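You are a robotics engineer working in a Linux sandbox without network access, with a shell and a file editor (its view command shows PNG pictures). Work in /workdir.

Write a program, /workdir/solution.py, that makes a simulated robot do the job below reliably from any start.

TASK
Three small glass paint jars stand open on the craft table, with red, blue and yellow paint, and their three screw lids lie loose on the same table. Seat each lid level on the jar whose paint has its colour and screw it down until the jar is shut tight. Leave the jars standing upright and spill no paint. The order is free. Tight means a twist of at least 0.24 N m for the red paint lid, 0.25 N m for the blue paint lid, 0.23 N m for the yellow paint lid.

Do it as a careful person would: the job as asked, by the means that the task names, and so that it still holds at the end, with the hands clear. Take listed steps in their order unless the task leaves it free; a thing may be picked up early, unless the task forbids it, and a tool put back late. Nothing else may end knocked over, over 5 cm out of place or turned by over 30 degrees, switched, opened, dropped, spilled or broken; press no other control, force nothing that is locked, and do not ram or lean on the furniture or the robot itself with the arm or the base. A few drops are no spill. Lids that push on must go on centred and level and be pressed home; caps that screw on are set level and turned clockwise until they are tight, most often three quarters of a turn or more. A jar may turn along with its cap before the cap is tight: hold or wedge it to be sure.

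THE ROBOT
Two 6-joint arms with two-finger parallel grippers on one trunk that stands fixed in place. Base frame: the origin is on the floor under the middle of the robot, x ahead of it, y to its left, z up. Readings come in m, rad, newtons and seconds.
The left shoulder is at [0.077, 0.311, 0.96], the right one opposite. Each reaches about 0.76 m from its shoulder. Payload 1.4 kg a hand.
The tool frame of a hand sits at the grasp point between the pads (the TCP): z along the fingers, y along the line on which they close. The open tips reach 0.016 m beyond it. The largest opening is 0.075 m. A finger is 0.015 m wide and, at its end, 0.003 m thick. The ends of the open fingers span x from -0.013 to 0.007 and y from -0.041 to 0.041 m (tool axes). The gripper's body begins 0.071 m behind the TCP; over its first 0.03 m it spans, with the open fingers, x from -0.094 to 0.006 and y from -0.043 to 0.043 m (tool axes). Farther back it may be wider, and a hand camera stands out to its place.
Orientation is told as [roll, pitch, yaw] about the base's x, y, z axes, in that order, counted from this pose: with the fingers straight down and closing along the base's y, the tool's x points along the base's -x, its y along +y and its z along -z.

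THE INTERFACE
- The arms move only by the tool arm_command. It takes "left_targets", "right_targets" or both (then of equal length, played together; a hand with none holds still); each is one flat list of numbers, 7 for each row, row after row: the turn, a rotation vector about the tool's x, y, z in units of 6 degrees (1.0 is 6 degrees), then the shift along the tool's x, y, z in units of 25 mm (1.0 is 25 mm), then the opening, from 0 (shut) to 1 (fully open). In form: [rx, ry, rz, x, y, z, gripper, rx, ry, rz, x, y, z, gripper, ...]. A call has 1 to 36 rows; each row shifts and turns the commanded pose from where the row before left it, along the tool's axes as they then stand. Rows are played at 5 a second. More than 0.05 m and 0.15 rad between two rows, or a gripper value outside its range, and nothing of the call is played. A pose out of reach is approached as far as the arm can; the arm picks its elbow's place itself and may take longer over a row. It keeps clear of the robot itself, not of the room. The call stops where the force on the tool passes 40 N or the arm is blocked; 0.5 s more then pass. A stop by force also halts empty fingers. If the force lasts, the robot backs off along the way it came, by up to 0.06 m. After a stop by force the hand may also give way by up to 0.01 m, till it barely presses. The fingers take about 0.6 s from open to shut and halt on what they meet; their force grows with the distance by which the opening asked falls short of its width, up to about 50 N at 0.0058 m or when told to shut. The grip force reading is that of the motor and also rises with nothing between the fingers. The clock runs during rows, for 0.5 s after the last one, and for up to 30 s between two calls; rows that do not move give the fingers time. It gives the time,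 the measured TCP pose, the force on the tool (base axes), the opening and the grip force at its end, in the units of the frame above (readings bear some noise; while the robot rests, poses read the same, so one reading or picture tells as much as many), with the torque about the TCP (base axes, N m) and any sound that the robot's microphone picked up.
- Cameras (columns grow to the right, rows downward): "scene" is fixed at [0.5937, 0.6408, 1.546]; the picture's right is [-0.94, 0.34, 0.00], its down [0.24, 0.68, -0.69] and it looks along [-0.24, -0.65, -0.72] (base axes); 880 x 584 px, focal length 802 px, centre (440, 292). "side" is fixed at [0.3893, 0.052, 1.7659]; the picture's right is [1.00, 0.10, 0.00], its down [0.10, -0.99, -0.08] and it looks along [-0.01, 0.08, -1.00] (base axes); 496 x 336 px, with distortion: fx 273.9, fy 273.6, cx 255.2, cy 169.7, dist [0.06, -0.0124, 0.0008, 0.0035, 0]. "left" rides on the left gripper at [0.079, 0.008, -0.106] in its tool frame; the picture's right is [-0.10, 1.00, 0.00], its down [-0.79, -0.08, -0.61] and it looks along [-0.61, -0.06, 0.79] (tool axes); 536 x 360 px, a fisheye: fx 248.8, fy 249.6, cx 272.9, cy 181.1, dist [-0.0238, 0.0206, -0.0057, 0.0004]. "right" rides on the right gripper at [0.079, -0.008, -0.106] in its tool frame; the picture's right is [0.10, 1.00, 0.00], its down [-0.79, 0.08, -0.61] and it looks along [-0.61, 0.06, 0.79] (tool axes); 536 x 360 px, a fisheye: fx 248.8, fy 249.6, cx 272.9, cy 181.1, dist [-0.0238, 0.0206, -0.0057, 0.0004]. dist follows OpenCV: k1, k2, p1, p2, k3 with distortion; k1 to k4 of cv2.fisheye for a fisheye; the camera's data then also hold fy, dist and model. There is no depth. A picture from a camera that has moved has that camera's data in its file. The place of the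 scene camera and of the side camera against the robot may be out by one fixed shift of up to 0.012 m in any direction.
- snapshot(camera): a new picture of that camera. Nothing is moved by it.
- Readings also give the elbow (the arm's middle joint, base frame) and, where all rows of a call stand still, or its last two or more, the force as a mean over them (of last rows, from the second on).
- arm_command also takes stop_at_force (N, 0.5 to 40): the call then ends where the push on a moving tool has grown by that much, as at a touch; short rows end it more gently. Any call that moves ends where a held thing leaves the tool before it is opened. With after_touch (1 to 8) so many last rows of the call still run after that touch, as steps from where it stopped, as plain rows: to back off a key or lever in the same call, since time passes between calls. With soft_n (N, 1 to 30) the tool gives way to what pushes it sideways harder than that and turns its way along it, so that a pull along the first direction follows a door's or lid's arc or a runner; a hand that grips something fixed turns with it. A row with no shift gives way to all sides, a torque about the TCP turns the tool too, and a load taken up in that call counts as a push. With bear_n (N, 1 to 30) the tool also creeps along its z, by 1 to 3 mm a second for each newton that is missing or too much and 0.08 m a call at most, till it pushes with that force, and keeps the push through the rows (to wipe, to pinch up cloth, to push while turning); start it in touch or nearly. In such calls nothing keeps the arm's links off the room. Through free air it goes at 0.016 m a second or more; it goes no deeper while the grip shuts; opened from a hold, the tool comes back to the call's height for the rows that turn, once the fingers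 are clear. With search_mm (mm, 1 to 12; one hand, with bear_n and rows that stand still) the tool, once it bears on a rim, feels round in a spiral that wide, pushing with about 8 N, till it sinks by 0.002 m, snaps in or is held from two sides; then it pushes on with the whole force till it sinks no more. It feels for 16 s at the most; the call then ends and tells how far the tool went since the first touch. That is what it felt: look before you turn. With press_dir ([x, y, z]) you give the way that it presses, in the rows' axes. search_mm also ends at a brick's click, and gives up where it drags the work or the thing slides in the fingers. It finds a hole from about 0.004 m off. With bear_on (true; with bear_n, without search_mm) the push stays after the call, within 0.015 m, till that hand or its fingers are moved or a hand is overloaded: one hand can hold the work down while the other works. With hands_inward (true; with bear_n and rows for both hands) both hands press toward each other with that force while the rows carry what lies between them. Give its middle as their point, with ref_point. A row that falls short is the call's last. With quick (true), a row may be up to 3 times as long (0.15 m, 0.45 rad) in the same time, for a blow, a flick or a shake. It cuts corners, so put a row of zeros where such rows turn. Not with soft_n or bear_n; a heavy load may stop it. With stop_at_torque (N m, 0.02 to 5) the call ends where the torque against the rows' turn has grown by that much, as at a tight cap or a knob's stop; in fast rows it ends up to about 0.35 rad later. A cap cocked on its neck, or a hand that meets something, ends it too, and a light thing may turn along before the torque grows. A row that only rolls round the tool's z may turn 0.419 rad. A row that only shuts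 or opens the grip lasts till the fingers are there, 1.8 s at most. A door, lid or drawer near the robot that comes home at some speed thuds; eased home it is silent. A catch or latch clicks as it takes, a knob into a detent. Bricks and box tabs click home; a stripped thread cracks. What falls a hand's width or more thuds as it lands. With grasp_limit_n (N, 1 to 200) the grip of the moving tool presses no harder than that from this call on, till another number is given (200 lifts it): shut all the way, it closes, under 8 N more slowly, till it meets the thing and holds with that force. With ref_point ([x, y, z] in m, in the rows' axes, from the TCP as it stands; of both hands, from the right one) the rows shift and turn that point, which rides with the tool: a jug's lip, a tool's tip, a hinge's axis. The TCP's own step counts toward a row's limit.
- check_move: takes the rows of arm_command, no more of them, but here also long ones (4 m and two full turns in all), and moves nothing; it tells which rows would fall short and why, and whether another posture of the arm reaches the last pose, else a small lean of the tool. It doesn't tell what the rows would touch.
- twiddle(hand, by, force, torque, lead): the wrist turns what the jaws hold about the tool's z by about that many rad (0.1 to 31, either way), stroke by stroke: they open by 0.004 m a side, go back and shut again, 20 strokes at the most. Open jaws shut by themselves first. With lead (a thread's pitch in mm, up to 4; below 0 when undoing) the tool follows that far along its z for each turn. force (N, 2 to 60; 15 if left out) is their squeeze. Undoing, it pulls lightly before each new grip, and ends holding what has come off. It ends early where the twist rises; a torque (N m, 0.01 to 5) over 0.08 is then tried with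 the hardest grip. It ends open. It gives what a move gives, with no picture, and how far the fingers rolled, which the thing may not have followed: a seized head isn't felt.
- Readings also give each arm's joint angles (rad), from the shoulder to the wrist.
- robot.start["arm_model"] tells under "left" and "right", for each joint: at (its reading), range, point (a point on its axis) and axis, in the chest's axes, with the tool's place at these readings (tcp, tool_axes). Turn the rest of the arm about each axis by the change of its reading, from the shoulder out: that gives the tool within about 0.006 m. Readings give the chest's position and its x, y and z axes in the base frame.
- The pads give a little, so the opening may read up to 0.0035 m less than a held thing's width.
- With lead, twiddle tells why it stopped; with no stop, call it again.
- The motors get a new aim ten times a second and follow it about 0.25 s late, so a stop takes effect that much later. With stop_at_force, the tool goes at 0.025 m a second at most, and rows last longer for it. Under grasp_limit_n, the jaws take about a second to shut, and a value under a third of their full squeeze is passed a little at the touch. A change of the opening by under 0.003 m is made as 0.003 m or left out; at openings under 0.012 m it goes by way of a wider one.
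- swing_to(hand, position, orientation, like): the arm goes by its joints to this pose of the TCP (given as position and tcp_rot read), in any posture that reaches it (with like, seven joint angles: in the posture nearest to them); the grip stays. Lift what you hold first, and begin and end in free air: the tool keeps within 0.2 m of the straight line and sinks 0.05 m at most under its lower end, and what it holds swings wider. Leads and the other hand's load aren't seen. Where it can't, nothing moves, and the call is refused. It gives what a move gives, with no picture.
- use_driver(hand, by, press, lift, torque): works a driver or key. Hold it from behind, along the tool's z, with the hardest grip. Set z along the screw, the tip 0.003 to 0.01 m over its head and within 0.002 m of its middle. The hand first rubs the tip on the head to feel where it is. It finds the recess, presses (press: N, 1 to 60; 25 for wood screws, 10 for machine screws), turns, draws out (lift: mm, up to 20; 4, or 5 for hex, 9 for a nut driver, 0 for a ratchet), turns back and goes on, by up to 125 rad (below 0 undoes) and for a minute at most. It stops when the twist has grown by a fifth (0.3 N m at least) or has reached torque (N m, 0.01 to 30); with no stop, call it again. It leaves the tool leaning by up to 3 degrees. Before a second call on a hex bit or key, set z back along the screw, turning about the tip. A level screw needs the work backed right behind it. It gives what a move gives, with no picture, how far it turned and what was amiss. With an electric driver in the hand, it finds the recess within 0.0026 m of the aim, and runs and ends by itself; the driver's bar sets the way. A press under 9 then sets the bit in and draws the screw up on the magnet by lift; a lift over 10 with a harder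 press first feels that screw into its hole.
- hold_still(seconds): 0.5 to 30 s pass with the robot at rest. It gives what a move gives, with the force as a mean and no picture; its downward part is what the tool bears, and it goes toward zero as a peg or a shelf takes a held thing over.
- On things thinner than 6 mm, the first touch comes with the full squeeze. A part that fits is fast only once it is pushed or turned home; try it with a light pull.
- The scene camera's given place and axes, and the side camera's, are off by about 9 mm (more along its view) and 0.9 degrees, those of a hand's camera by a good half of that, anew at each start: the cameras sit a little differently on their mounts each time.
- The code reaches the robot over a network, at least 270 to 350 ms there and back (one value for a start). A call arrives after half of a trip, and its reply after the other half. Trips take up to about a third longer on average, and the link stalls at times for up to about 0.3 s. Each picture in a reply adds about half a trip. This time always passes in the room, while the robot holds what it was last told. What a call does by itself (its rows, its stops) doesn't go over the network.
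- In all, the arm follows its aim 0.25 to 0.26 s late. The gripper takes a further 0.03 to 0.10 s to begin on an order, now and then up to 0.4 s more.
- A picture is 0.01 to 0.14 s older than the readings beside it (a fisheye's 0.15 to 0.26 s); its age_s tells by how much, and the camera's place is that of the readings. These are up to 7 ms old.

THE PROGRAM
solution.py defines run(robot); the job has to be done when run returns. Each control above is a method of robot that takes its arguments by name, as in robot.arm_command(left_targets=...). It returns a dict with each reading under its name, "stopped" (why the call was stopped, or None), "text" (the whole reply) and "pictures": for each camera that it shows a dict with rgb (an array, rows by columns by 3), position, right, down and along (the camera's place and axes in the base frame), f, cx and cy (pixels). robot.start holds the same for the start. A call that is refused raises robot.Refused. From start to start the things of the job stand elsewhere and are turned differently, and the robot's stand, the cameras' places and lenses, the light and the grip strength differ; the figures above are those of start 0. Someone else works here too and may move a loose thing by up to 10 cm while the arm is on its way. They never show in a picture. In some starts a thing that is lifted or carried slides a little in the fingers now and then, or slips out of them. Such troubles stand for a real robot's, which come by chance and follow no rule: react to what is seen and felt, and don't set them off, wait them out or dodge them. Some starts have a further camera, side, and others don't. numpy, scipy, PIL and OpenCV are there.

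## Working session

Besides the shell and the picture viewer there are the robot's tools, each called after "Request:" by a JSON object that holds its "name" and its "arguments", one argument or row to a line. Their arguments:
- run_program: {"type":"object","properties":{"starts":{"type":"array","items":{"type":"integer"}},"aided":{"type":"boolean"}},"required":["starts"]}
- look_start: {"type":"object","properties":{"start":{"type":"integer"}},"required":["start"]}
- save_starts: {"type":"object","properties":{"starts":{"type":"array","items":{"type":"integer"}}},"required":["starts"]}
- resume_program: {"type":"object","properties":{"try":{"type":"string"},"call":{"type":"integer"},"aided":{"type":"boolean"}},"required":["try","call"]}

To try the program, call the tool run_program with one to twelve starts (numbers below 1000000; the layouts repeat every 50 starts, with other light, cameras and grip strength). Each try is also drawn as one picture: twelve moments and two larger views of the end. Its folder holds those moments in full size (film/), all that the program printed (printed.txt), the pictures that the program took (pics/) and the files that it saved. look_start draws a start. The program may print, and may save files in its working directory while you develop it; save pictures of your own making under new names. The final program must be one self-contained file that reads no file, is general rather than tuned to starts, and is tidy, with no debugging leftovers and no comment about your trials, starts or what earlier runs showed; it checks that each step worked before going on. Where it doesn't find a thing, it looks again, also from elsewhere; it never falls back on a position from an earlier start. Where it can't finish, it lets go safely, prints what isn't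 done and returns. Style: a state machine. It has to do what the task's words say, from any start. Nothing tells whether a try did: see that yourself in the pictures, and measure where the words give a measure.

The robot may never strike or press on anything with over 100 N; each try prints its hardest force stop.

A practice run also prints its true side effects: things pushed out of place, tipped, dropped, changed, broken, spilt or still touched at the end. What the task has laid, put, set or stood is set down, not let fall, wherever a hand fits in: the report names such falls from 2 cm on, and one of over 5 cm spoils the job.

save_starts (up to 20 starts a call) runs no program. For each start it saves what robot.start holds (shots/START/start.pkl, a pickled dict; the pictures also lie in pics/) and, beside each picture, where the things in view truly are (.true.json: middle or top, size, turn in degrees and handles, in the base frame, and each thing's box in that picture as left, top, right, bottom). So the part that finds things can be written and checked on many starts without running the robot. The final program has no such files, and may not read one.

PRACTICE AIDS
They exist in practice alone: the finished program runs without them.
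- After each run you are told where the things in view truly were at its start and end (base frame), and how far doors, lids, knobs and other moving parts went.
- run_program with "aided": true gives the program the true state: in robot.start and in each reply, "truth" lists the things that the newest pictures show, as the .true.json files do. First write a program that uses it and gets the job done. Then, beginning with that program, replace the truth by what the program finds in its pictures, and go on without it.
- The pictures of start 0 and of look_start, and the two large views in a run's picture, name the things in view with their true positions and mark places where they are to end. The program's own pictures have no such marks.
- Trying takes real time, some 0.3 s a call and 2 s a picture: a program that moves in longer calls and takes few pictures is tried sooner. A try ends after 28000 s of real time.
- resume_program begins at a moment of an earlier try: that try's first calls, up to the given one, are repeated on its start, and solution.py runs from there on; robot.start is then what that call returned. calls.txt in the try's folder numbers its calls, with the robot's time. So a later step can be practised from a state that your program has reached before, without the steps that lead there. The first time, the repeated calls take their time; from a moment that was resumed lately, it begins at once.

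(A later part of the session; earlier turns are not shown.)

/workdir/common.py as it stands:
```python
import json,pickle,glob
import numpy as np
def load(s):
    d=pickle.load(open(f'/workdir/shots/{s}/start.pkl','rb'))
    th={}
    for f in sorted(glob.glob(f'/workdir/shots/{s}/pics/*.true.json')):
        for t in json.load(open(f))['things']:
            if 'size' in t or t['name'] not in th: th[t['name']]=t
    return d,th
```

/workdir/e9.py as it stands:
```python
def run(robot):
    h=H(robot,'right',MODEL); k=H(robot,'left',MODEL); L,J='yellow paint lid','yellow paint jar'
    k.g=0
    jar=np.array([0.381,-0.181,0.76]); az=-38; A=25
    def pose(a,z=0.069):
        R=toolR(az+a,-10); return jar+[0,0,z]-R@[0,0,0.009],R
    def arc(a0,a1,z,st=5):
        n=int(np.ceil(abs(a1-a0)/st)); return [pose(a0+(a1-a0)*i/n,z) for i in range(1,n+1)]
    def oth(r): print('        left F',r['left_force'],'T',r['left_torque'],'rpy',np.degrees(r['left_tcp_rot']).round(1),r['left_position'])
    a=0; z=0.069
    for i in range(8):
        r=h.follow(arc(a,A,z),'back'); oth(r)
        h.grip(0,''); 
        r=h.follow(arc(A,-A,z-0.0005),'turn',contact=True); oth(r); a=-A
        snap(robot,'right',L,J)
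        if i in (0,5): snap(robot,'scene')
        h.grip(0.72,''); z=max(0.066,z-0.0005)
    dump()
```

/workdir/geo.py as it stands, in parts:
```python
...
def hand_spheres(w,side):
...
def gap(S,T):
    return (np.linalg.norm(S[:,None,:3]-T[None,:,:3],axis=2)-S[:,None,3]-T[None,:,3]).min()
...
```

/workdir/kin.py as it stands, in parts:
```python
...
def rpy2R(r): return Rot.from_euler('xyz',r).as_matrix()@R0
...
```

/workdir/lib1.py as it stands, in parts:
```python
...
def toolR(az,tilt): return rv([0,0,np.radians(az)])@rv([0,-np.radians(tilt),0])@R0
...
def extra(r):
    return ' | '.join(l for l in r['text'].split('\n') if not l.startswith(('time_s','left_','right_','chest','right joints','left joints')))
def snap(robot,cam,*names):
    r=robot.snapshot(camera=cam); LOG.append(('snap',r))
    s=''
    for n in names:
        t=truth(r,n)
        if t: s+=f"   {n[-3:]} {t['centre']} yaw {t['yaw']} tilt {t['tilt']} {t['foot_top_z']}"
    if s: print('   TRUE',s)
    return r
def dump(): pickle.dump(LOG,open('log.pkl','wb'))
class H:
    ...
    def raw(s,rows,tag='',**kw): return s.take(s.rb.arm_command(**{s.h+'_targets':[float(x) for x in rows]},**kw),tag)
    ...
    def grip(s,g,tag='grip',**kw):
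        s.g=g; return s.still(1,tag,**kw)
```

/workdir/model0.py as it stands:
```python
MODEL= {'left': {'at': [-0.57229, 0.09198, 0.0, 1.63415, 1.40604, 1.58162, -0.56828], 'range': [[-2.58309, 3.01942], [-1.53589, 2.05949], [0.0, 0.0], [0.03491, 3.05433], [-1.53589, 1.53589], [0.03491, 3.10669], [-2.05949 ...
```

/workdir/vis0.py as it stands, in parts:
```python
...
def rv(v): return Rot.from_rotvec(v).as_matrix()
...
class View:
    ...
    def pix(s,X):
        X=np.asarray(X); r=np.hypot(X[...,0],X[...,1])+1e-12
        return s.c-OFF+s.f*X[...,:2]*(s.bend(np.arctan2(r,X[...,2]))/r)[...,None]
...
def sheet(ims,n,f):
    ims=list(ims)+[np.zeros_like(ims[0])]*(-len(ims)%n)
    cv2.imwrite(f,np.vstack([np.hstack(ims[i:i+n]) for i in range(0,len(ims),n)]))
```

View /workdir/v/a.png

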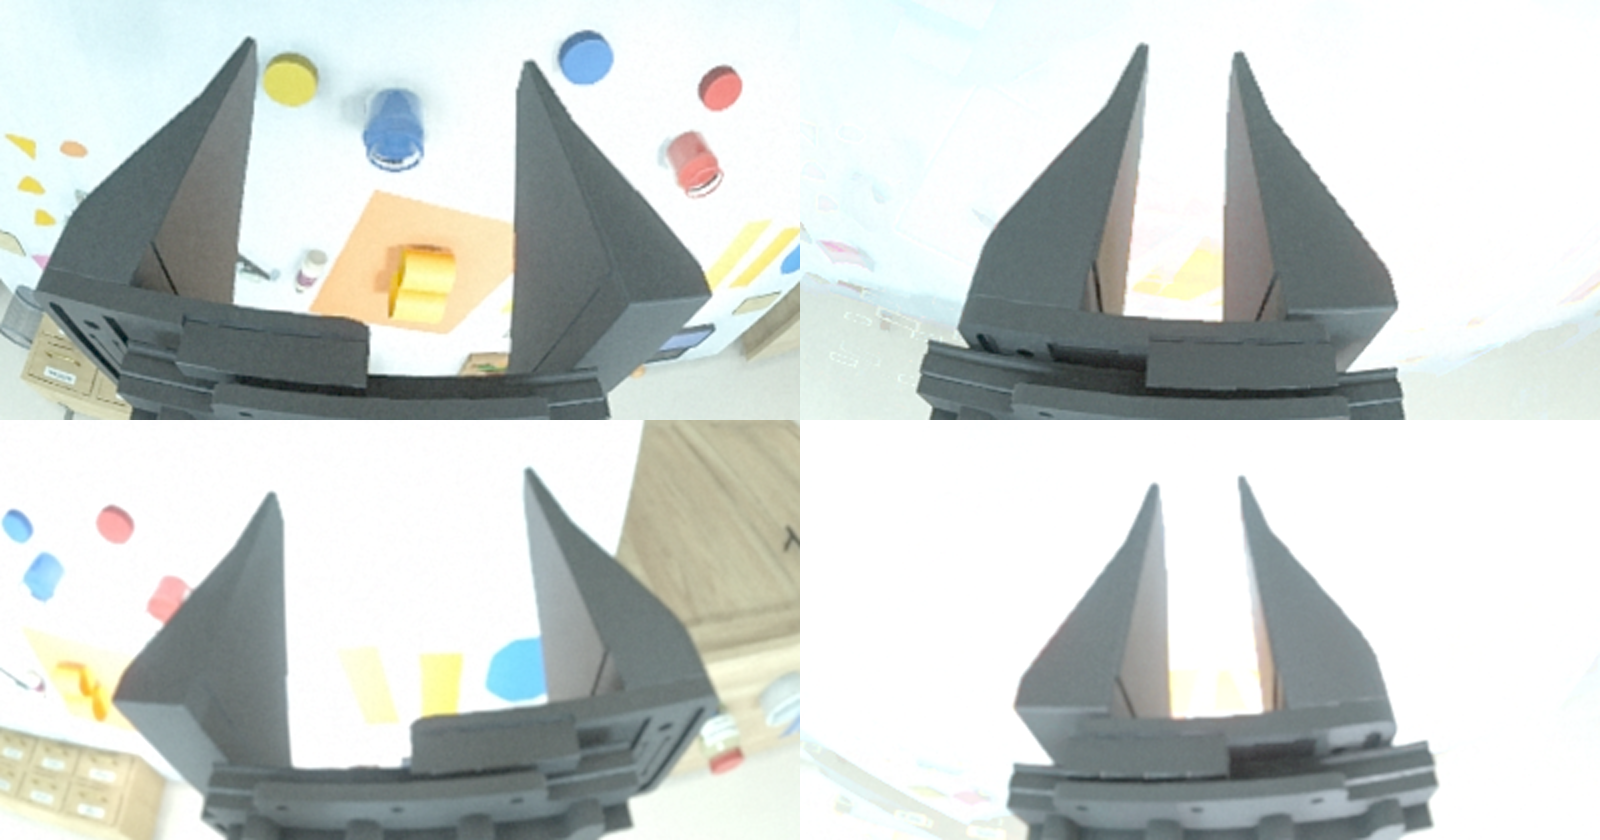

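```bash
cd /workdir && cat > c8.py <<'EOF'
from vis0 import *
import pickle
from common import load
from kin import rpy2R
from scipy.optimize import least_squares
from scipy.ndimage import map_coordinates
np.set_printoptions(precision=4)
def sdist(grey):
    w=np.percentile(grey[100:300,100:440],75); k=np.percentile(grey[200:340,150:400],15)
    big=cv2.resize(grey.astype(np.float32),None,fx=2,fy=2,interpolation=cv2.INTER_LINEAR); m=(big<0.4*k+0.6*w).astype(np.uint8)
    return (cv2.distanceTransform(1-m,cv2.DIST_L2,5)-cv2.distanceTransform(m,cv2.DIST_L2,5)+m-0.5)/2
D=[]
def add(V,grey,r,n):
    R=rpy2R(r[n+'_tcp_rot']); D.append(dict(V=V,sd=sdist(grey),p=R.T@(V.p-r[n+'_position']),R=R.T@V.R,w=r[n+'_grip_width'],n=n,grey=grey))
for s in range(40):
    d,_=load(s)
    for n in ('right','left'):
        V=View(d['pictures'][n]); add(V,V.rgb.max(2),d,n); D[-1]['id']=(s,n)
for s in range(1,7):
    L=pickle.load(open(f'runs/013_start{s}/log.pkl','rb'))
    for n in ('right','left'):
        I=[i for i,(t,r) in enumerate(L) if t=='snap' and n in r['pictures']][:4]
        add(View(L[I[0]][1]['pictures'][n]),np.max([L[i][1]['pictures'][n]['rgb'].max(2) for i in I],0),L[I[0]-1][1],n); D[-1]['id']=(s,n)
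ZO=np.array([0.016,0.004,-0.006,-0.018,-0.032,-0.044]); ZI=np.array([0.016,0.004,-0.010,-0.024,-0.034])
TH=np.array([0.002,0.004,0.007,0.013,0.021,0.027]); XI=np.array([-0.011,-0.021,-0.034,-0.047,-0.06])
def outline(w,TH,xt=0.007):
    z=np.linspace(0.013,-0.044,20); zi=np.linspace(0.014,-0.03,14); P=[]
    for s in (-1,1):
        P+=[np.c_[np.full(20,xt),s*(w/2+np.interp(-z,-ZO,TH)),z],np.c_[np.interp(-zi,-ZI,XI),np.full(14,s*w/2),zi],[[xt,s*(w/2+0.001),0.016]]*3]
    return np.vstack(P)
def res(d,x,TH):
    px=d['V'].pix((outline(d['w'],TH)-d['p']-x[:3])@(rv(x[3:6])@d['R']))
    return map_coordinates(d['sd'],(px[:,::-1].T+0.5)*2-0.5,order=1,mode='nearest')-x[6]
SG=np.r_[[0.004]*3,[0.008]*3,0.7]
def solve(d,TH,x=None):
    z=np.zeros(7) if x is None else x/SG
    for sc in ((10,3,0.7) if x is None else (0.7,)):
        z=least_squares(lambda z:np.r_[res(d,z*SG,TH),z*(sc if sc>1 else 1.5)*0.5,z*(sc if sc>1 else 1.5)*0.5],z,loss='soft_l1' if sc>1 else 'cauchy',f_scale=sc*1.5,diff_step=None,x_scale=1,max_nfev=30).x
    return z*SG
for d in D: d['x']=solve(d,TH)
for it in range(4):
    TH=least_squares(lambda t:np.concatenate([res(d,d['x'],t*1e-3) for d in D]),TH*1e3,loss='cauchy').x*1e-3
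    for d in D: d['x']=solve(d,TH,d['x'])
    X=np.array([d['x'] for d in D]); r=np.array([np.median(np.abs(res(d,d['x'],TH))) for d in D]); print(TH,np.median(r),np.sort(r)[-8:].round(2))
for n in ('right','left'):
    X=np.array([d['x'] for d in D[:80] if d['n']==n])*np.r_[[1e3]*3,[57.3]*3,1]; print(n,np.median(X,0).round(2),X.std(0).round(2))
for d in D[80:]:
    e=[a for a in D if a['id']==d['id']][0]; k=np.r_[[1e3]*3,[57.3]*3,1]; print(d['id'],(d['x']*k).round(1),(e['x']*k).round(1))
print(np.median([res(d,d['x'],TH) for d in D],0).round(1))
ims=[]
for d in [D[i] for i in np.argsort(r)[-4:]]+D[80:82]:
    im=cv2.cvtColor(cv2.resize(d['grey'],None,fx=2,fy=2),cv2.COLOR_GRAY2BGR); x=d['x']
    for u in d['V'].pix((outline(d['w'],TH)-d['p']-x[:3])@(rv(x[3:6])@d['R'])): cv2.circle(im,tuple((2*u+0.5).round().astype(int)),1,(0,0,255),-1)
    ims.append(im[250:650,140:940])
sheet(ims,2,'v/a.png')
EOF
time python3 c8.py
```

```text
[0.0044 0.0063 0.0079 0.0118 0.0179 0.0227] 0.5958159444970437 [1.01 1.05 1.11 1.14 1.15 1.89 1.9  2.61]
[0.0043 0.0065 0.0079 0.0117 0.0177 0.0226] 0.561383046071456 [0.96 1.02 1.04 1.05 1.08 1.55 2.42 2.49]
[0.0043 0.0065 0.0079 0.0117 0.0176 0.0225] 0.5376679977702687 [0.97 0.98 1.02 1.05 1.11 1.39 1.55 2.41]
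[0.0043 0.0065 0.0079 0.0116 0.0176 0.0224] 0.5188507173341641 [0.95 0.96 0.97 0.98 1.01 1.39 1.73 2.41]
right [ 1.81  0.24  1.08 -0.01 -0.12  0.    2.67] [3.98 2.43 2.49 0.29 0.28 0.29 1.12]
left [-0.81 -0.14  0.49 -0.06 -0.24  0.02  3.04] [3.29 2.59 2.48 0.25 0.38 0.32 0.98]
(1, 'right') [ 3.  -0.9 -0.5  0.1 -0.   0.   1.9] [ 2.4 -0.6  1.4  0.2 -0.4  0.1  2.1]
(1, 'left') [ 6.8 -3.1 -0.6  0.3 -0.5 -0.1  2.6] [ 5.6 -2.7  0.9  0.1 -0.1  0.4  2.6]
(2, 'right') [-0.4  0.1  0.7 -0.2 -0.5  0.3  2. ] [ 0.6  0.5  3.   0.  -0.8  0.1  1.3]
(2, 'left') [ 3.8  1.6  0.3 -0.1 -0.3  0.1  4.2] [ 4.5  2.1 -1.1 -0.1 -0.1  0.1  3.6]
(3, 'right') [ 6.5  2.   1.  -0.3 -0.  -0.3  3.3] [ 2.9  1.9  4.4 -0.3  0.1 -0.   4.2]
(3, 'left') [ 0.7 -0.5  1.8 -0.2 -0.4  0.   2.7] [-1.2 -0.1  3.  -0.2 -0.7  0.3  3.8]
(4, 'right') [-0.5  4.3  2.6 -0.3 -0.1 -0.2  2.5] [-1.4  5.1  2.  -0.4 -0.6  0.2  4.1]
(4, 'left') [ 0.5  0.5 -0.1 -0.1  0.  -0.1  1.9] [-1.5  1.1  1.7  0.1 -0.4  0.1  3. ]
(5, 'right') [ 3.1 -3.4  0.4 -0.4 -0.3  0.7  1. ] [ 6.  -2.9 -2.5  0.2  0.1  0.6  0. ]
(5, 'left') [ 2.1 -3.7 -1.6 -0.5 -0.4  0.8  2.4] [-0.8 -4.5  0.9  0.2 -0.4 -0.3  3.7]
(6, 'right') [ 7.5 -3.   0.   0.1 -0.2  0.2  2.3] [ 3.7 -2.3  1.5  0.3  0.1  0.3  4. ]
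(6, 'left') [ 4.6  2.2 -1.2 -0.3  0.1 -0.   2.4] [ 4.6  2.3  0.2 -0.3 -0.3  0.   2.7]
[-0.1 -0.1 -0.   0.  -0.1 -0.2 -0.3  0.1  0.4  0.3 -0.  -0.1 -0.   0.   0.   0.1  0.1  0.1  0.1  0.1 -0.6 -0.6 -0.7 -0.6 -0.3  0.   0.4  0.9  1.2  1.6  1.9  2.1  2.5
  2.3 -0.7 -0.7 -0.7  0.1  0.   0.1  0.1 -0.1 -0.2 -0.4  0.   0.4  0.3 -0.1 -0.2 -0.  -0.1 -0.  -0.1 -0.2 -0.3 -0.3 -0.3 -0.7 -0.7 -0.6 -0.7 -0.3  0.   0.3  0.7  1.
  1.3  1.7  2.   2.4  2.8 -0.9 -0.9 -0.9]
real	0m16.036s
user	0m18.497s
sys	0m0.830s
```

View /workdir/v/a.png

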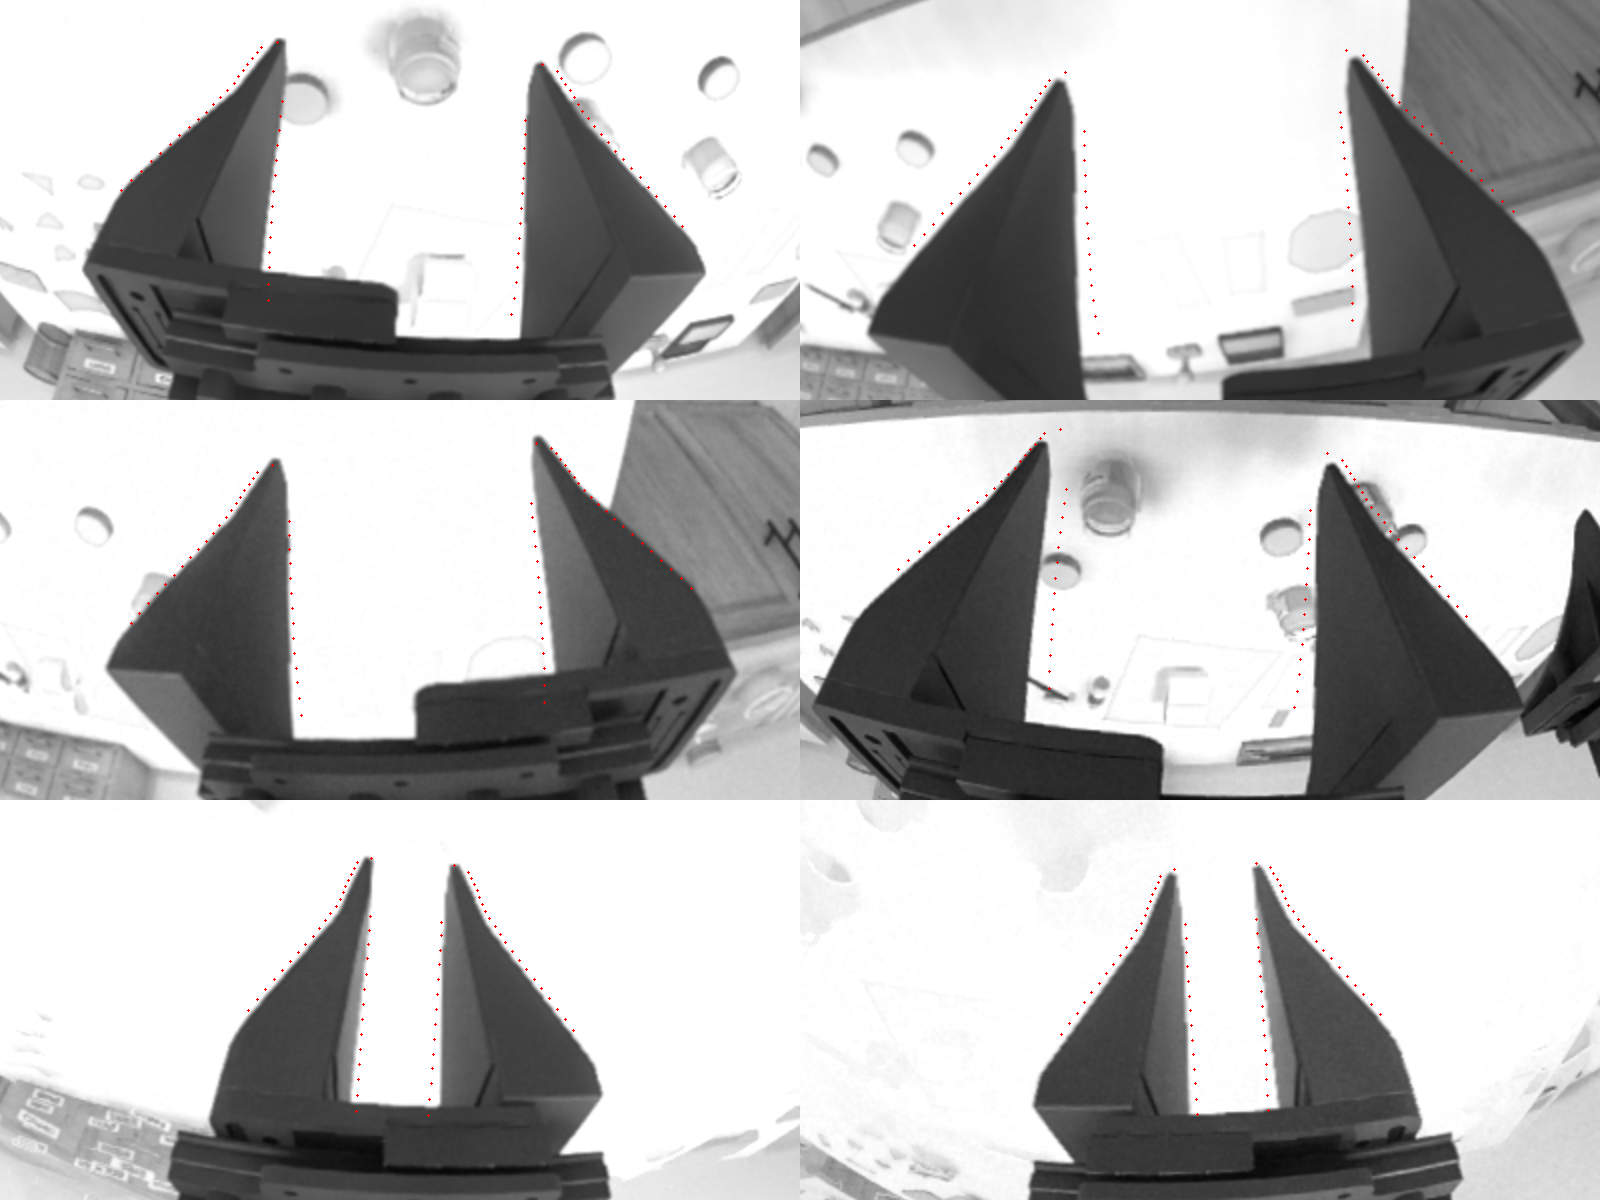

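```bash
cd /workdir && python3 - <<'EOF'
s=open('c8.py').read()
a=s.index('ZO=np.array'); b=s.index('def res(')
s=s[:a]+'''ZO=np.array([0.016,0.004,-0.006,-0.018,-0.032,-0.044])
XI=np.array([0.003,-0.011,-0.021,-0.034,-0.047]); ZI=np.array([0.016,0.014,0.004,-0.010,-0.024])
TH=np.r_[0.003,0.005,0.007,0.011,0.017,0.022,0,0,0.001,0.001,0.002,0.001]
def outline(w,TH,xt=0.007):
    z=np.linspace(0.013,-0.044,20); xi=np.linspace(0.003,-0.047,16); P=[]
    for s in (-1,1):
        P+=[np.c_[np.full(20,xt),s*(w/2+np.interp(-z,-ZO,TH[:6])),z],np.c_[xi,s*(w/2+np.interp(-xi,-XI,TH[6:11])),np.interp(-xi,-XI,ZI)],[[xt+TH[11],s*(w/2+(TH[0]+TH[6])/2),0.016]]*4]
    return np.vstack(P)
'''+s[b:]
s=s.replace('[0.008]*3,0.7]','[0.008]*3,0.3]').replace("-x[6]\n","-x[6]-0.3\n").replace('range(4):','range(8):')
s=s.replace("    TH=least_squares(lambda t:np.concatenate([res(d,d['x'],t*1e-3)","    m=np.median([d['x'] for d in D[:80]],0)*[1,0,1,0,1,0,1]\n    TH=least_squares(lambda t:np.concatenate([res(d,d['x']-m,t*1e-3)")
open('c8.py','w').write(s)
EOF
time python3 c8.py
```

```text
[ 0.0028  0.0048  0.0063  0.0099  0.0159  0.0208 -0.0001  0.0004  0.001   0.0019  0.0028 -0.0003] 0.2877822796327912 [0.52 0.55 0.6  0.63 0.65 1.38 2.72 4.86]
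[ 0.0024  0.0045  0.006   0.0093  0.0153  0.0202 -0.      0.0006  0.0011  0.002   0.0029 -0.0014] 0.24997275377018105 [0.44 0.44 0.46 0.47 0.49 0.54 0.6  4.73]
[ 0.0017  0.0042  0.0057  0.0089  0.0149  0.0198  0.      0.0007  0.0012  0.0021  0.003  -0.0022] 0.23886112300606563 [0.38 0.4  0.44 0.44 0.48 0.51 0.65 4.58]
[ 0.0017  0.0042  0.0057  0.0089  0.015   0.0199  0.      0.0007  0.0012  0.0021  0.003  -0.002 ] 0.2310080997446697 [0.35 0.37 0.4  0.45 0.49 0.5  0.54 4.57]
[ 0.0017  0.0042  0.0057  0.0089  0.015   0.0199  0.      0.0007  0.0012  0.0021  0.003  -0.002 ] 0.22400295284772534 [0.33 0.36 0.42 0.45 0.47 0.52 0.56 4.56]
[ 0.0017  0.0042  0.0057  0.0089  0.0149  0.0199  0.0001  0.0007  0.0012  0.0021  0.003  -0.002 ] 0.22018523293790107 [0.33 0.33 0.42 0.45 0.48 0.51 0.59 4.54]
[ 0.0017  0.0043  0.0057  0.009   0.015   0.02    0.      0.0007  0.0012  0.0021  0.003  -0.0019] 0.217925672891042 [0.34 0.34 0.36 0.39 0.42 0.48 0.51 4.59]
[ 0.0017  0.0044  0.0058  0.009   0.0151  0.02    0.      0.0007  0.0012  0.0021  0.003  -0.0018] 0.21539952782670832 [0.32 0.33 0.34 0.42 0.46 0.5  0.53 3.21]
right [ 1.25  0.65 -0.06  0.    0.03  0.08 -0.04] [4.24 2.68 4.56 0.32 0.25 0.23 0.57]
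left [-1.16 -0.69 -0.21 -0.17 -0.09 -0.03  0.09] [3.36 2.48 3.94 0.29 0.21 0.3  0.09]
(1, 'right') [ 2.2 -0.1 -1.6  0.2 -0.   0.4 -0.6] [ 1.9 -0.9 -2.  -0.  -0.1  0.1  0. ]
(1, 'left') [ 4.7 -3.5 -1.4 -0.3  0.3  0.1 -0.5] [ 5.6 -3.8 -1.8 -0.6  0.   0.4  0. ]
(2, 'right') [ 0.3  0.9 -6.5  0.5  0.1  0.1 -0.4] [ 0.   0.7 -4.3  0.5 -0.  -0.1 -0.1]
(2, 'left') [ 2.5  1.5 -0.2 -0.5  0.2  0.4  0.5] [ 4.4  1.9 -2.3 -0.4  0.1  0.1  0.3]
(3, 'right') [ 3.5  3.8  6.6 -0.2 -0.   0.5 -0.6] [ 2.9  3.1  6.2 -0.2 -0.   0.3  0.2]
(3, 'left') [-2.8 -1.3  3.7 -0.5  0.4 -0.  -0.4] [-3.2 -0.8  5.1 -0.2  0.2 -0.   0.1]
(4, 'right') [-2.9  4.9  5.2 -0.4 -0.   0.2 -0.6] [-2.4  5.3  2.9 -0.2 -0.4  0.1  1. ]
(4, 'left') [-1.3 -0.7  0.6 -0.3  0.1 -0.4 -0.6] [-1.8 -0.2  1.7 -0.2 -0.3 -0.3  0.2]
(5, 'right') [  7.7  -3.5 -12.6   0.5  -0.2   0.4  -0.9] [ 5.4 -4.  -4.8  0.5  0.3 -0.  -2.6]
(5, 'left') [-0.5 -5.1  0.8 -0.1 -0.1 -0.4 -0.6] [-1.1 -4.4  1.4  0.1 -0.2 -0.2  0.1]
(6, 'right') [ 3.9 -2.5  2.4 -0.   0.6  0.5 -0.9] [ 2.8 -2.1  3.5  0.2  0.4  0.3 -0.1]
(6, 'left') [ 4.2  1.1 -2.  -0.6  0.2 -0.4 -0.5] [ 4.2  1.8 -2.1 -0.5 -0.  -0.1  0.1]
[-0.1 -0.2 -0.   0.1  0.  -0.1 -0.2 -0.   0.4  0.4 -0.  -0.1 -0.1 -0.   0.   0.1  0.1  0.   0.   0.   0.3 -0.1 -0.4 -0.3  0.2  0.2  0.1 -0.1 -0.   0.   0.1  0.   0.1
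  0.   0.1  0.   0.   0.   0.   0.  -0.1 -0.2  0.   0.2 -0.  -0.2 -0.3 -0.1  0.2  0.4 -0.1 -0.2 -0.2 -0.1 -0.   0.1 -0.1 -0.1 -0.2 -0.1  0.4 -0.  -0.5 -0.3  0.2  0.2
  0.1 -0.1 -0.1 -0.1 -0.1 -0.1 -0.1 -0.  -0.  -0.   0.1  0.1  0.1  0.1]
real	0m30.572s
user	0m37.299s
sys	0m0.522s
```

```bash
cd /workdir && tail -8 runs/012_start0/calls.txt; cat > e11.py <<'EOF'
def run(robot):
    h=H(robot,'right',MODEL); k=H(robot,'left',MODEL); L,J='yellow paint lid','yellow paint jar'
    k.g=0; h.g=0.72
    up=lambda a:[float(x) for x in a]
    def turn(deg,n,tag,**kw):
        ax=h.R.T@UP; r=h.raw((list(-ax*deg/6/n)+[0,0,0,h.g])*n,'',ref_point=[0,0,0.009],**kw)
        print(tag,'yaw',np.degrees(r['right_tcp_rot'][2]).round(1),'w',r['right_grip_width'],r['right_grip_force'],'Tz',r['right_torque'][2],r['left_torque'][2],extra(r)[:150])
    for f,steps in ((10,[10,4,4,4,4,4,4,4]),(16,[3,3,3,3,3]),(24,[3,3,3,3,3]),(200,[3]*10)):
        h.grip(0,'',grasp_limit_n=f); tot=0
        for d in steps:
            turn(d,2,f'f{f}'); tot+=d
            if f==10: snap(robot,'right',L,J)
        snap(robot,'right',L,J)
        h.grip(0.72,''); turn(-tot,8,'back'); snap(robot,'right',L,J)
    dump()
EOF
cat lib1.py model0.py e11.py > solution.py
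```

```text
68 114.1 s snapshot
69 115.3 s arm_command
70 118.2 s arm_command
71 119.9 s arm_command
72 122.8 s arm_command
73 123.2 s snapshot
74 123.7 s snapshot
75 125.2 s arm_command
```

Request:
{"name": "resume_program", "arguments": {
  "try": "012_start0",
  "call": 70,
  "aided": true
}}

```text
start 0: the program ran to its end; ended at 185 s after 56 calls; force stops 0; side effects: paint yellow is still touched; picture: runs/014_start0/film.png
truly, at the start (base frame, m): red paint jar middle [0.559, 0.23, 0.794], turned -33.0 degrees; blue paint jar middle [0.539, -0.087, 0.794], turned -106.0 degrees; yellow paint jar middle [0.403, -0.156, 0.794], turned -85.0 degrees; blue paint lid middle [0.46, 0.02, 0.767], turned -90.0 degrees; yellow paint lid middle [0.51, -0.21, 0.767], turned -90.0 degrees; red paint lid middle [0.47, 0.17, 0.767], turned -90.0 degrees
truly, at the end (base frame, m): red paint jar middle [0.559, 0.23, 0.794], turned -33.0 degrees; blue paint jar middle [0.539, -0.087, 0.794], turned -106.0 degrees; yellow paint jar middle [0.38, -0.18, 0.796], turned -88.0 degrees; yellow paint lid middle [0.376, -0.179, 0.826], turned -2.0 degrees; blue paint lid middle [0.46, 0.02, 0.767], turned -90.0 degrees; red paint lid middle [0.47, 0.17, 0.767], turned -90.0 degrees; small paper ring middle [0.741, -0.067, 0.781], its own corners [[0.747, -0.095, 0.762], [0.734, -0.093, 0.76], [0.739, -0.039, 0.76], [0.752, -0.04, 0.762]], 34% lying open; paper beak middle [0.635, -0.465, 0.761], its own corners [[0.624, -0.451, 0.761], [0.631, -0.482, 0.761], [0.646, -0.479, 0.761], [0.639, -0.448, 0.761]], 100% lying open; glue bottle middle [0.786, -0.199, 0.772], turned -107.0 degrees; pencil middle [0.779, -0.288, 0.764], turned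 128.0 degrees; large paper ring middle [0.794, -0.07, 0.786], its own corners [[0.799, -0.099, 0.762], [0.786, -0.098, 0.76], [0.792, -0.041, 0.76], [0.806, -0.043, 0.762]], 33% lying open; orange paper sheet middle [0.8, -0.067, 0.76], its own corners [[0.688, 0.071, 0.76], [0.637, -0.132, 0.76], [0.912, -0.206, 0.76], [0.961, 0.001, 0.76]], 100% lying open; clear cap middle [0.812, -0.244, 0.766], turned -110.0 degrees; glue nozzle middle [0.827, -0.212, 0.772], turned -107.0 degrees; eraser middle [0.818, -0.276, 0.767], turned -116.0 degrees
 0.825] yaw 12.0 tilt 2 [0.816, 0.833]   jar [0.381, -0.18, 0.795] yaw -84.0 tilt 2 [0.759, 0.83]
f10 yaw -43.6 w 0.0434 8.5 Tz 0.39 -0.31 
   TRUE    lid [0.38, -0.181, 0.825] yaw 11.0 tilt 2 [0.816, 0.833]   jar [0.381, -0.18, 0.795] yaw -84.0 tilt 2 [0.759, 0.83]
f10 yaw -47.5 w 0.0434 9.3 Tz 0.39 -0.37 
   TRUE    lid [0.38, -0.181, 0.825] yaw 11.0 tilt 2 [0.816, 0.833]   jar [0.382, -0.18, 0.795] yaw -84.0 tilt 2 [0.759, 0.83]
   TRUE    lid [0.38, -0.181, 0.825] yaw 11.0 tilt 2 [0.816, 0.833]   jar [0.382, -0.18, 0.795] yaw -84.0 tilt 2 [0.759, 0.83]
back yaw -12.5 w 0.0545 0.1 Tz -0.09 -0.05 
   TRUE    lid [0.381, -0.181, 0.825] yaw 12.0 tilt 2 [0.816, 0.833]   jar [0.382, -0.18, 0.795] yaw -84.0 tilt 2 [0.759, 0.83]
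f16 yaw -12.9 w 0.0427 12.3 Tz 0.38 -0.24 
f16 yaw -15.0 w 0.0427 12.7 Tz 0.44 -0.28 
f16 yaw -17.8 w 0.0427 12.8 Tz 0.48 -0.35 
f16 yaw -20.5 w 0.0427 12.8 Tz 0.51 -0.35 
f16 yaw -23.6 w 0.0427 13.0 Tz 0.53 -0.37 
   TRUE    lid [0.38, -0.181, 0.825] yaw 1.0 tilt 2 [0.816, 0.833]   jar [0.382, -0.18, 0.795] yaw -84.0 tilt 2 [0.759, 0.83]
back yaw -12.7 w 0.0538 0.1 Tz -0.11 -0.03 
   TRUE    lid [0.381, -0.181, 0.825] yaw 1.0 tilt 2 [0.816, 0.833]   jar [0.382, -0.18, 0.795] yaw -84.0 tilt 2 [0.759, 0.83]
f24 yaw -13.0 w 0.043 24.3 Tz 0.23 -0.23 
f24 yaw -14.0 w 0.043 24.4 Tz 0.64 -0.47 
f24 yaw -15.2 w 0.043 24.7 Tz 0.94 -0.76 
f24 yaw -18.0 w 0.043 24.5 Tz 0.8 -0.67 
f24 yaw -21.6 w 0.0427 23.5 Tz 0.78 -0.61 
   TRUE    lid [0.377, -0.183, 0.825] yaw -1.0 tilt 3 [0.816, 0.834]   jar [0.379, -0.183, 0.795] yaw -86.0 tilt 3 [0.759, 0.83]
back yaw -12.9 w 0.0538 0.0 Tz -0.04 -0.06 
   TRUE    lid [0.379, -0.182, 0.825] yaw 0.0 tilt 3 [0.816, 0.834]   jar [0.38, -0.181, 0.795] yaw -86.0 tilt 3 [0.759, 0.831]
f200 yaw -13.0 w 0.0427 50.0 Tz 0.31 -0.21 
f200 yaw -13.6 w 0.0427 49.9 Tz 0.63 -0.49 
f200 yaw -14.6 w 0.0427 49.7 Tz 0.95 -0.76 
f200 yaw -15.9 w 0.0427 50.3 Tz 1.17 -1.03 
f200 yaw -17.6 w 0.0427 49.9 Tz 1.39 -1.15 
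f200 yaw -19.4 w 0.0427 49.9 Tz 1.68 -1.38 
f200 yaw -21.4 w 0.0427 50.0 Tz 1.69 -1.38 
f200 yaw -24.9 w 0.0427 49.5 Tz 1.66 -1.43 
f200 yaw -28.5 w 0.0425 48.0 Tz 1.56 -1.47 
f200 yaw -30.3 w 0.0422 47.6 Tz 1.76 -1.57 
   TRUE    lid [0.369, -0.188, 0.826] yaw -7.0 tilt 7 [0.815, 0.837]   jar [0.373, -0.189, 0.796] yaw -92.0 tilt 7 [0.758, 0.834]
back yaw -12.7 w 0.0542 0.1 Tz -0.08 -0.04 
   TRUE    lid [0.376, -0.179, 0.826] yaw -2.0 tilt 8 [0.815, 0.837]   jar [0.38, -0.18, 0.796] yaw -88.0 tilt 8 [0.758, 0.834]
```

```bash
cd /workdir && sleep 1; cut -c1-190 runs/014_start0/printed.txt
```

```text
f10 yaw -20.1 w 0.0432 7.8 Tz 0.25 -0.19 
   TRUE    lid [0.381, -0.18, 0.825] yaw 20.0 tilt 2 [0.816, 0.833]   jar [0.382, -0.18, 0.795] yaw -84.0 tilt 2 [0.759, 0.83]
f10 yaw -24.0 w 0.0432 7.9 Tz 0.32 -0.16 
   TRUE    lid [0.381, -0.18, 0.825] yaw 18.0 tilt 2 [0.816, 0.833]   jar [0.382, -0.18, 0.795] yaw -84.0 tilt 2 [0.759, 0.83]
f10 yaw -28.0 w 0.0432 6.4 Tz 0.33 -0.12 
   TRUE    lid [0.381, -0.18, 0.825] yaw 17.0 tilt 2 [0.816, 0.833]   jar [0.382, -0.18, 0.795] yaw -84.0 tilt 2 [0.759, 0.83]
f10 yaw -31.9 w 0.0432 6.6 Tz 0.32 -0.24 
   TRUE    lid [0.381, -0.18, 0.825] yaw 14.0 tilt 2 [0.816, 0.833]   jar [0.382, -0.18, 0.795] yaw -84.0 tilt 2 [0.759, 0.83]
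f10 yaw -35.4 w 0.0432 6.3 Tz 0.29 -0.29 
   TRUE    lid [0.381, -0.18, 0.825] yaw 13.0 tilt 2 [0.816, 0.833]   jar [0.382, -0.18, 0.795] yaw -84.0 tilt 2 [0.759, 0.83]
f10 yaw -39.5 w 0.0432 7.3 Tz 0.38 -0.33 
   TRUE    lid [0.38, -0.181, 0.825] yaw 12.0 tilt 2 [0.816, 0.833]   jar [0.381, -0.18, 0.795] yaw -84.0 tilt 2 [0.759, 0.83]
f10 yaw -43.6 w 0.0434 8.5 Tz 0.39 -0.31 
   TRUE    lid [0.38, -0.181, 0.825] yaw 11.0 tilt 2 [0.816, 0.833]   jar [0.381, -0.18, 0.795] yaw -84.0 tilt 2 [0.759, 0.83]
f10 yaw -47.5 w 0.0434 9.3 Tz 0.39 -0.37 
   TRUE    lid [0.38, -0.181, 0.825] yaw 11.0 tilt 2 [0.816, 0.833]   jar [0.382, -0.18, 0.795] yaw -84.0 tilt 2 [0.759, 0.83]
   TRUE    lid [0.38, -0.181, 0.825] yaw 11.0 tilt 2 [0.816, 0.833]   jar [0.382, -0.18, 0.795] yaw -84.0 tilt 2 [0.759, 0.83]
back yaw -12.5 w 0.0545 0.1 Tz -0.09 -0.05 
   TRUE    lid [0.381, -0.181, 0.825] yaw 12.0 tilt 2 [0.816, 0.833]   jar [0.382, -0.18, 0.795] yaw -84.0 tilt 2 [0.759, 0.83]
f16 yaw -12.9 w 0.0427 12.3 Tz 0.38 -0.24 
f16 yaw -15.0 w 0.0427 12.7 Tz 0.44 -0.28 
f16 yaw -17.8 w 0.0427 12.8 Tz 0.48 -0.35 
f16 yaw -20.5 w 0.0427 12.8 Tz 0.51 -0.35 
f16 yaw -23.6 w 0.0427 13.0 Tz 0.53 -0.37 
   TRUE    lid [0.38, -0.181, 0.825] yaw 1.0 tilt 2 [0.816, 0.833]   jar [0.382, -0.18, 0.795] yaw -84.0 tilt 2 [0.759, 0.83]
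back yaw -12.7 w 0.0538 0.1 Tz -0.11 -0.03 
   TRUE    lid [0.381, -0.181, 0.825] yaw 1.0 tilt 2 [0.816, 0.833]   jar [0.382, -0.18, 0.795] yaw -84.0 tilt 2 [0.759, 0.83]
f24 yaw -13.0 w 0.043 24.3 Tz 0.23 -0.23 
f24 yaw -14.0 w 0.043 24.4 Tz 0.64 -0.47 
f24 yaw -15.2 w 0.043 24.7 Tz 0.94 -0.76 
f24 yaw -18.0 w 0.043 24.5 Tz 0.8 -0.67 
f24 yaw -21.6 w 0.0427 23.5 Tz 0.78 -0.61 
   TRUE    lid [0.377, -0.183, 0.825] yaw -1.0 tilt 3 [0.816, 0.834]   jar [0.379, -0.183, 0.795] yaw -86.0 tilt 3 [0.759, 0.83]
back yaw -12.9 w 0.0538 0.0 Tz -0.04 -0.06 
   TRUE    lid [0.379, -0.182, 0.825] yaw 0.0 tilt 3 [0.816, 0.834]   jar [0.38, -0.181, 0.795] yaw -86.0 tilt 3 [0.759, 0.831]
f200 yaw -13.0 w 0.0427 50.0 Tz 0.31 -0.21 
f200 yaw -13.6 w 0.0427 49.9 Tz 0.63 -0.49 
f200 yaw -14.6 w 0.0427 49.7 Tz 0.95 -0.76 
f200 yaw -15.9 w 0.0427 50.3 Tz 1.17 -1.03 
f200 yaw -17.6 w 0.0427 49.9 Tz 1.39 -1.15 
f200 yaw -19.4 w 0.0427 49.9 Tz 1.68 -1.38 
f200 yaw -21.4 w 0.0427 50.0 Tz 1.69 -1.38 
f200 yaw -24.9 w 0.0427 49.5 Tz 1.66 -1.43 
f200 yaw -28.5 w 0.0425 48.0 Tz 1.56 -1.47 
f200 yaw -30.3 w 0.0422 47.6 Tz 1.76 -1.57 
   TRUE    lid [0.369, -0.188, 0.826] yaw -7.0 tilt 7 [0.815, 0.837]   jar [0.373, -0.189, 0.796] yaw -92.0 tilt 7 [0.758, 0.834]
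back yaw -12.7 w 0.0542 0.1 Tz -0.08 -0.04 
   TRUE    lid [0.376, -0.179, 0.826] yaw -2.0 tilt 8 [0.815, 0.837]   jar [0.38, -0.18, 0.796] yaw -88.0 tilt 8 [0.758, 0.834]
```

```bash
cd /workdir && cat > c9.py <<'EOF'
from geo import *
def place(S,p,R): return np.c_[S[:,:3]@R.T+p,S[:,3]]
K=hand_spheres(0.052,1); S=hand_spheres(0.054,-1)
for ht in (85,80,75,70,65,60):
  for off in (0.009,0.012):
    Rk=toolR(0,np.radians(ht)); h=0.005+0.009*np.sin(np.radians(ht))+0.002
    Kp=place(K,np.array([0,0,h])-Rk@[-0.002,0,off],Rk); line=f'ht {ht} off {off} h {h:.3f} low {(Kp[:100,2]-Kp[:100,3]).min()*1e3:.0f}: '
    for st in (0,-10,-20):
        g=[]
        for a in (0,15,25,35,45):
            Rs=toolR(np.radians(a),np.radians(st)); g.append(gap(place(S,np.array([0,0,0.069])-Rs@[-0.002,0,0.009],Rs),Kp))
        line+=f' st {st} '+str((np.array(g)*1e3).round().astype(int))
    print(line)
EOF
python3 c9.py
```

```text
ht 85 off 0.009 h 0.016 low 7:  st 0 [13  9  7  8  8] st -10 [14  9  8  8  8] st -20 [15 10  8  8  7]
ht 85 off 0.012 h 0.016 low 7:  st 0 [15 11  9  9 10] st -10 [16 12 10 10 10] st -20 [16 12 10 10  9]
ht 80 off 0.009 h 0.016 low 6:  st 0 [10  5  4  5  5] st -10 [11  5  4  5  4] st -20 [11  6  5  5  4]
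ht 80 off 0.012 h 0.016 low 7:  st 0 [12  8  6  6  6] st -10 [12  8  6  6  6] st -20 [13  8  6  7  6]
ht 75 off 0.009 h 0.016 low 6:  st 0 [ 7  2  2  2 -2] st -10 [7 2 2 2 1] st -20 [7 2 2 2 1]
ht 75 off 0.012 h 0.016 low 6:  st 0 [9 4 3 4 1] st -10 [9 4 3 4 3] st -20 [9 4 3 4 3]
ht 70 off 0.009 h 0.015 low 5:  st 0 [ 3 -1 -2 -7 -8] st -10 [ 2 -1  0 -1 -6] st -20 [ 2 -1  0 -1 -1]
ht 70 off 0.012 h 0.015 low 6:  st 0 [ 6  0  1 -4 -6] st -10 [ 5  0  1  1 -3] st -20 [5 0 1 1 0]
ht 65 off 0.009 h 0.015 low 5:  st 0 [ -1  -4 -10 -12 -12] st -10 [ -2  -2  -3  -9 -12] st -20 [-2 -2 -3 -3 -7]
ht 65 off 0.012 h 0.015 low 6:  st 0 [  2  -2  -7 -10 -10] st -10 [  1  -2  -2  -6 -10] st -20 [ 0 -2 -1 -2 -7]
ht 60 off 0.009 h 0.015 low 4:  st 0 [ -4 -11 -14 -13 -13] st -10 [ -5  -6  -9 -14 -13] st -20 [ -4  -5  -6  -7 -13]
ht 60 off 0.012 h 0.015 low 6:  st 0 [ -2  -8 -13 -13 -15] st -10 [ -3  -4  -7 -12 -15] st -20 [ -3  -3  -4  -7 -11]
```

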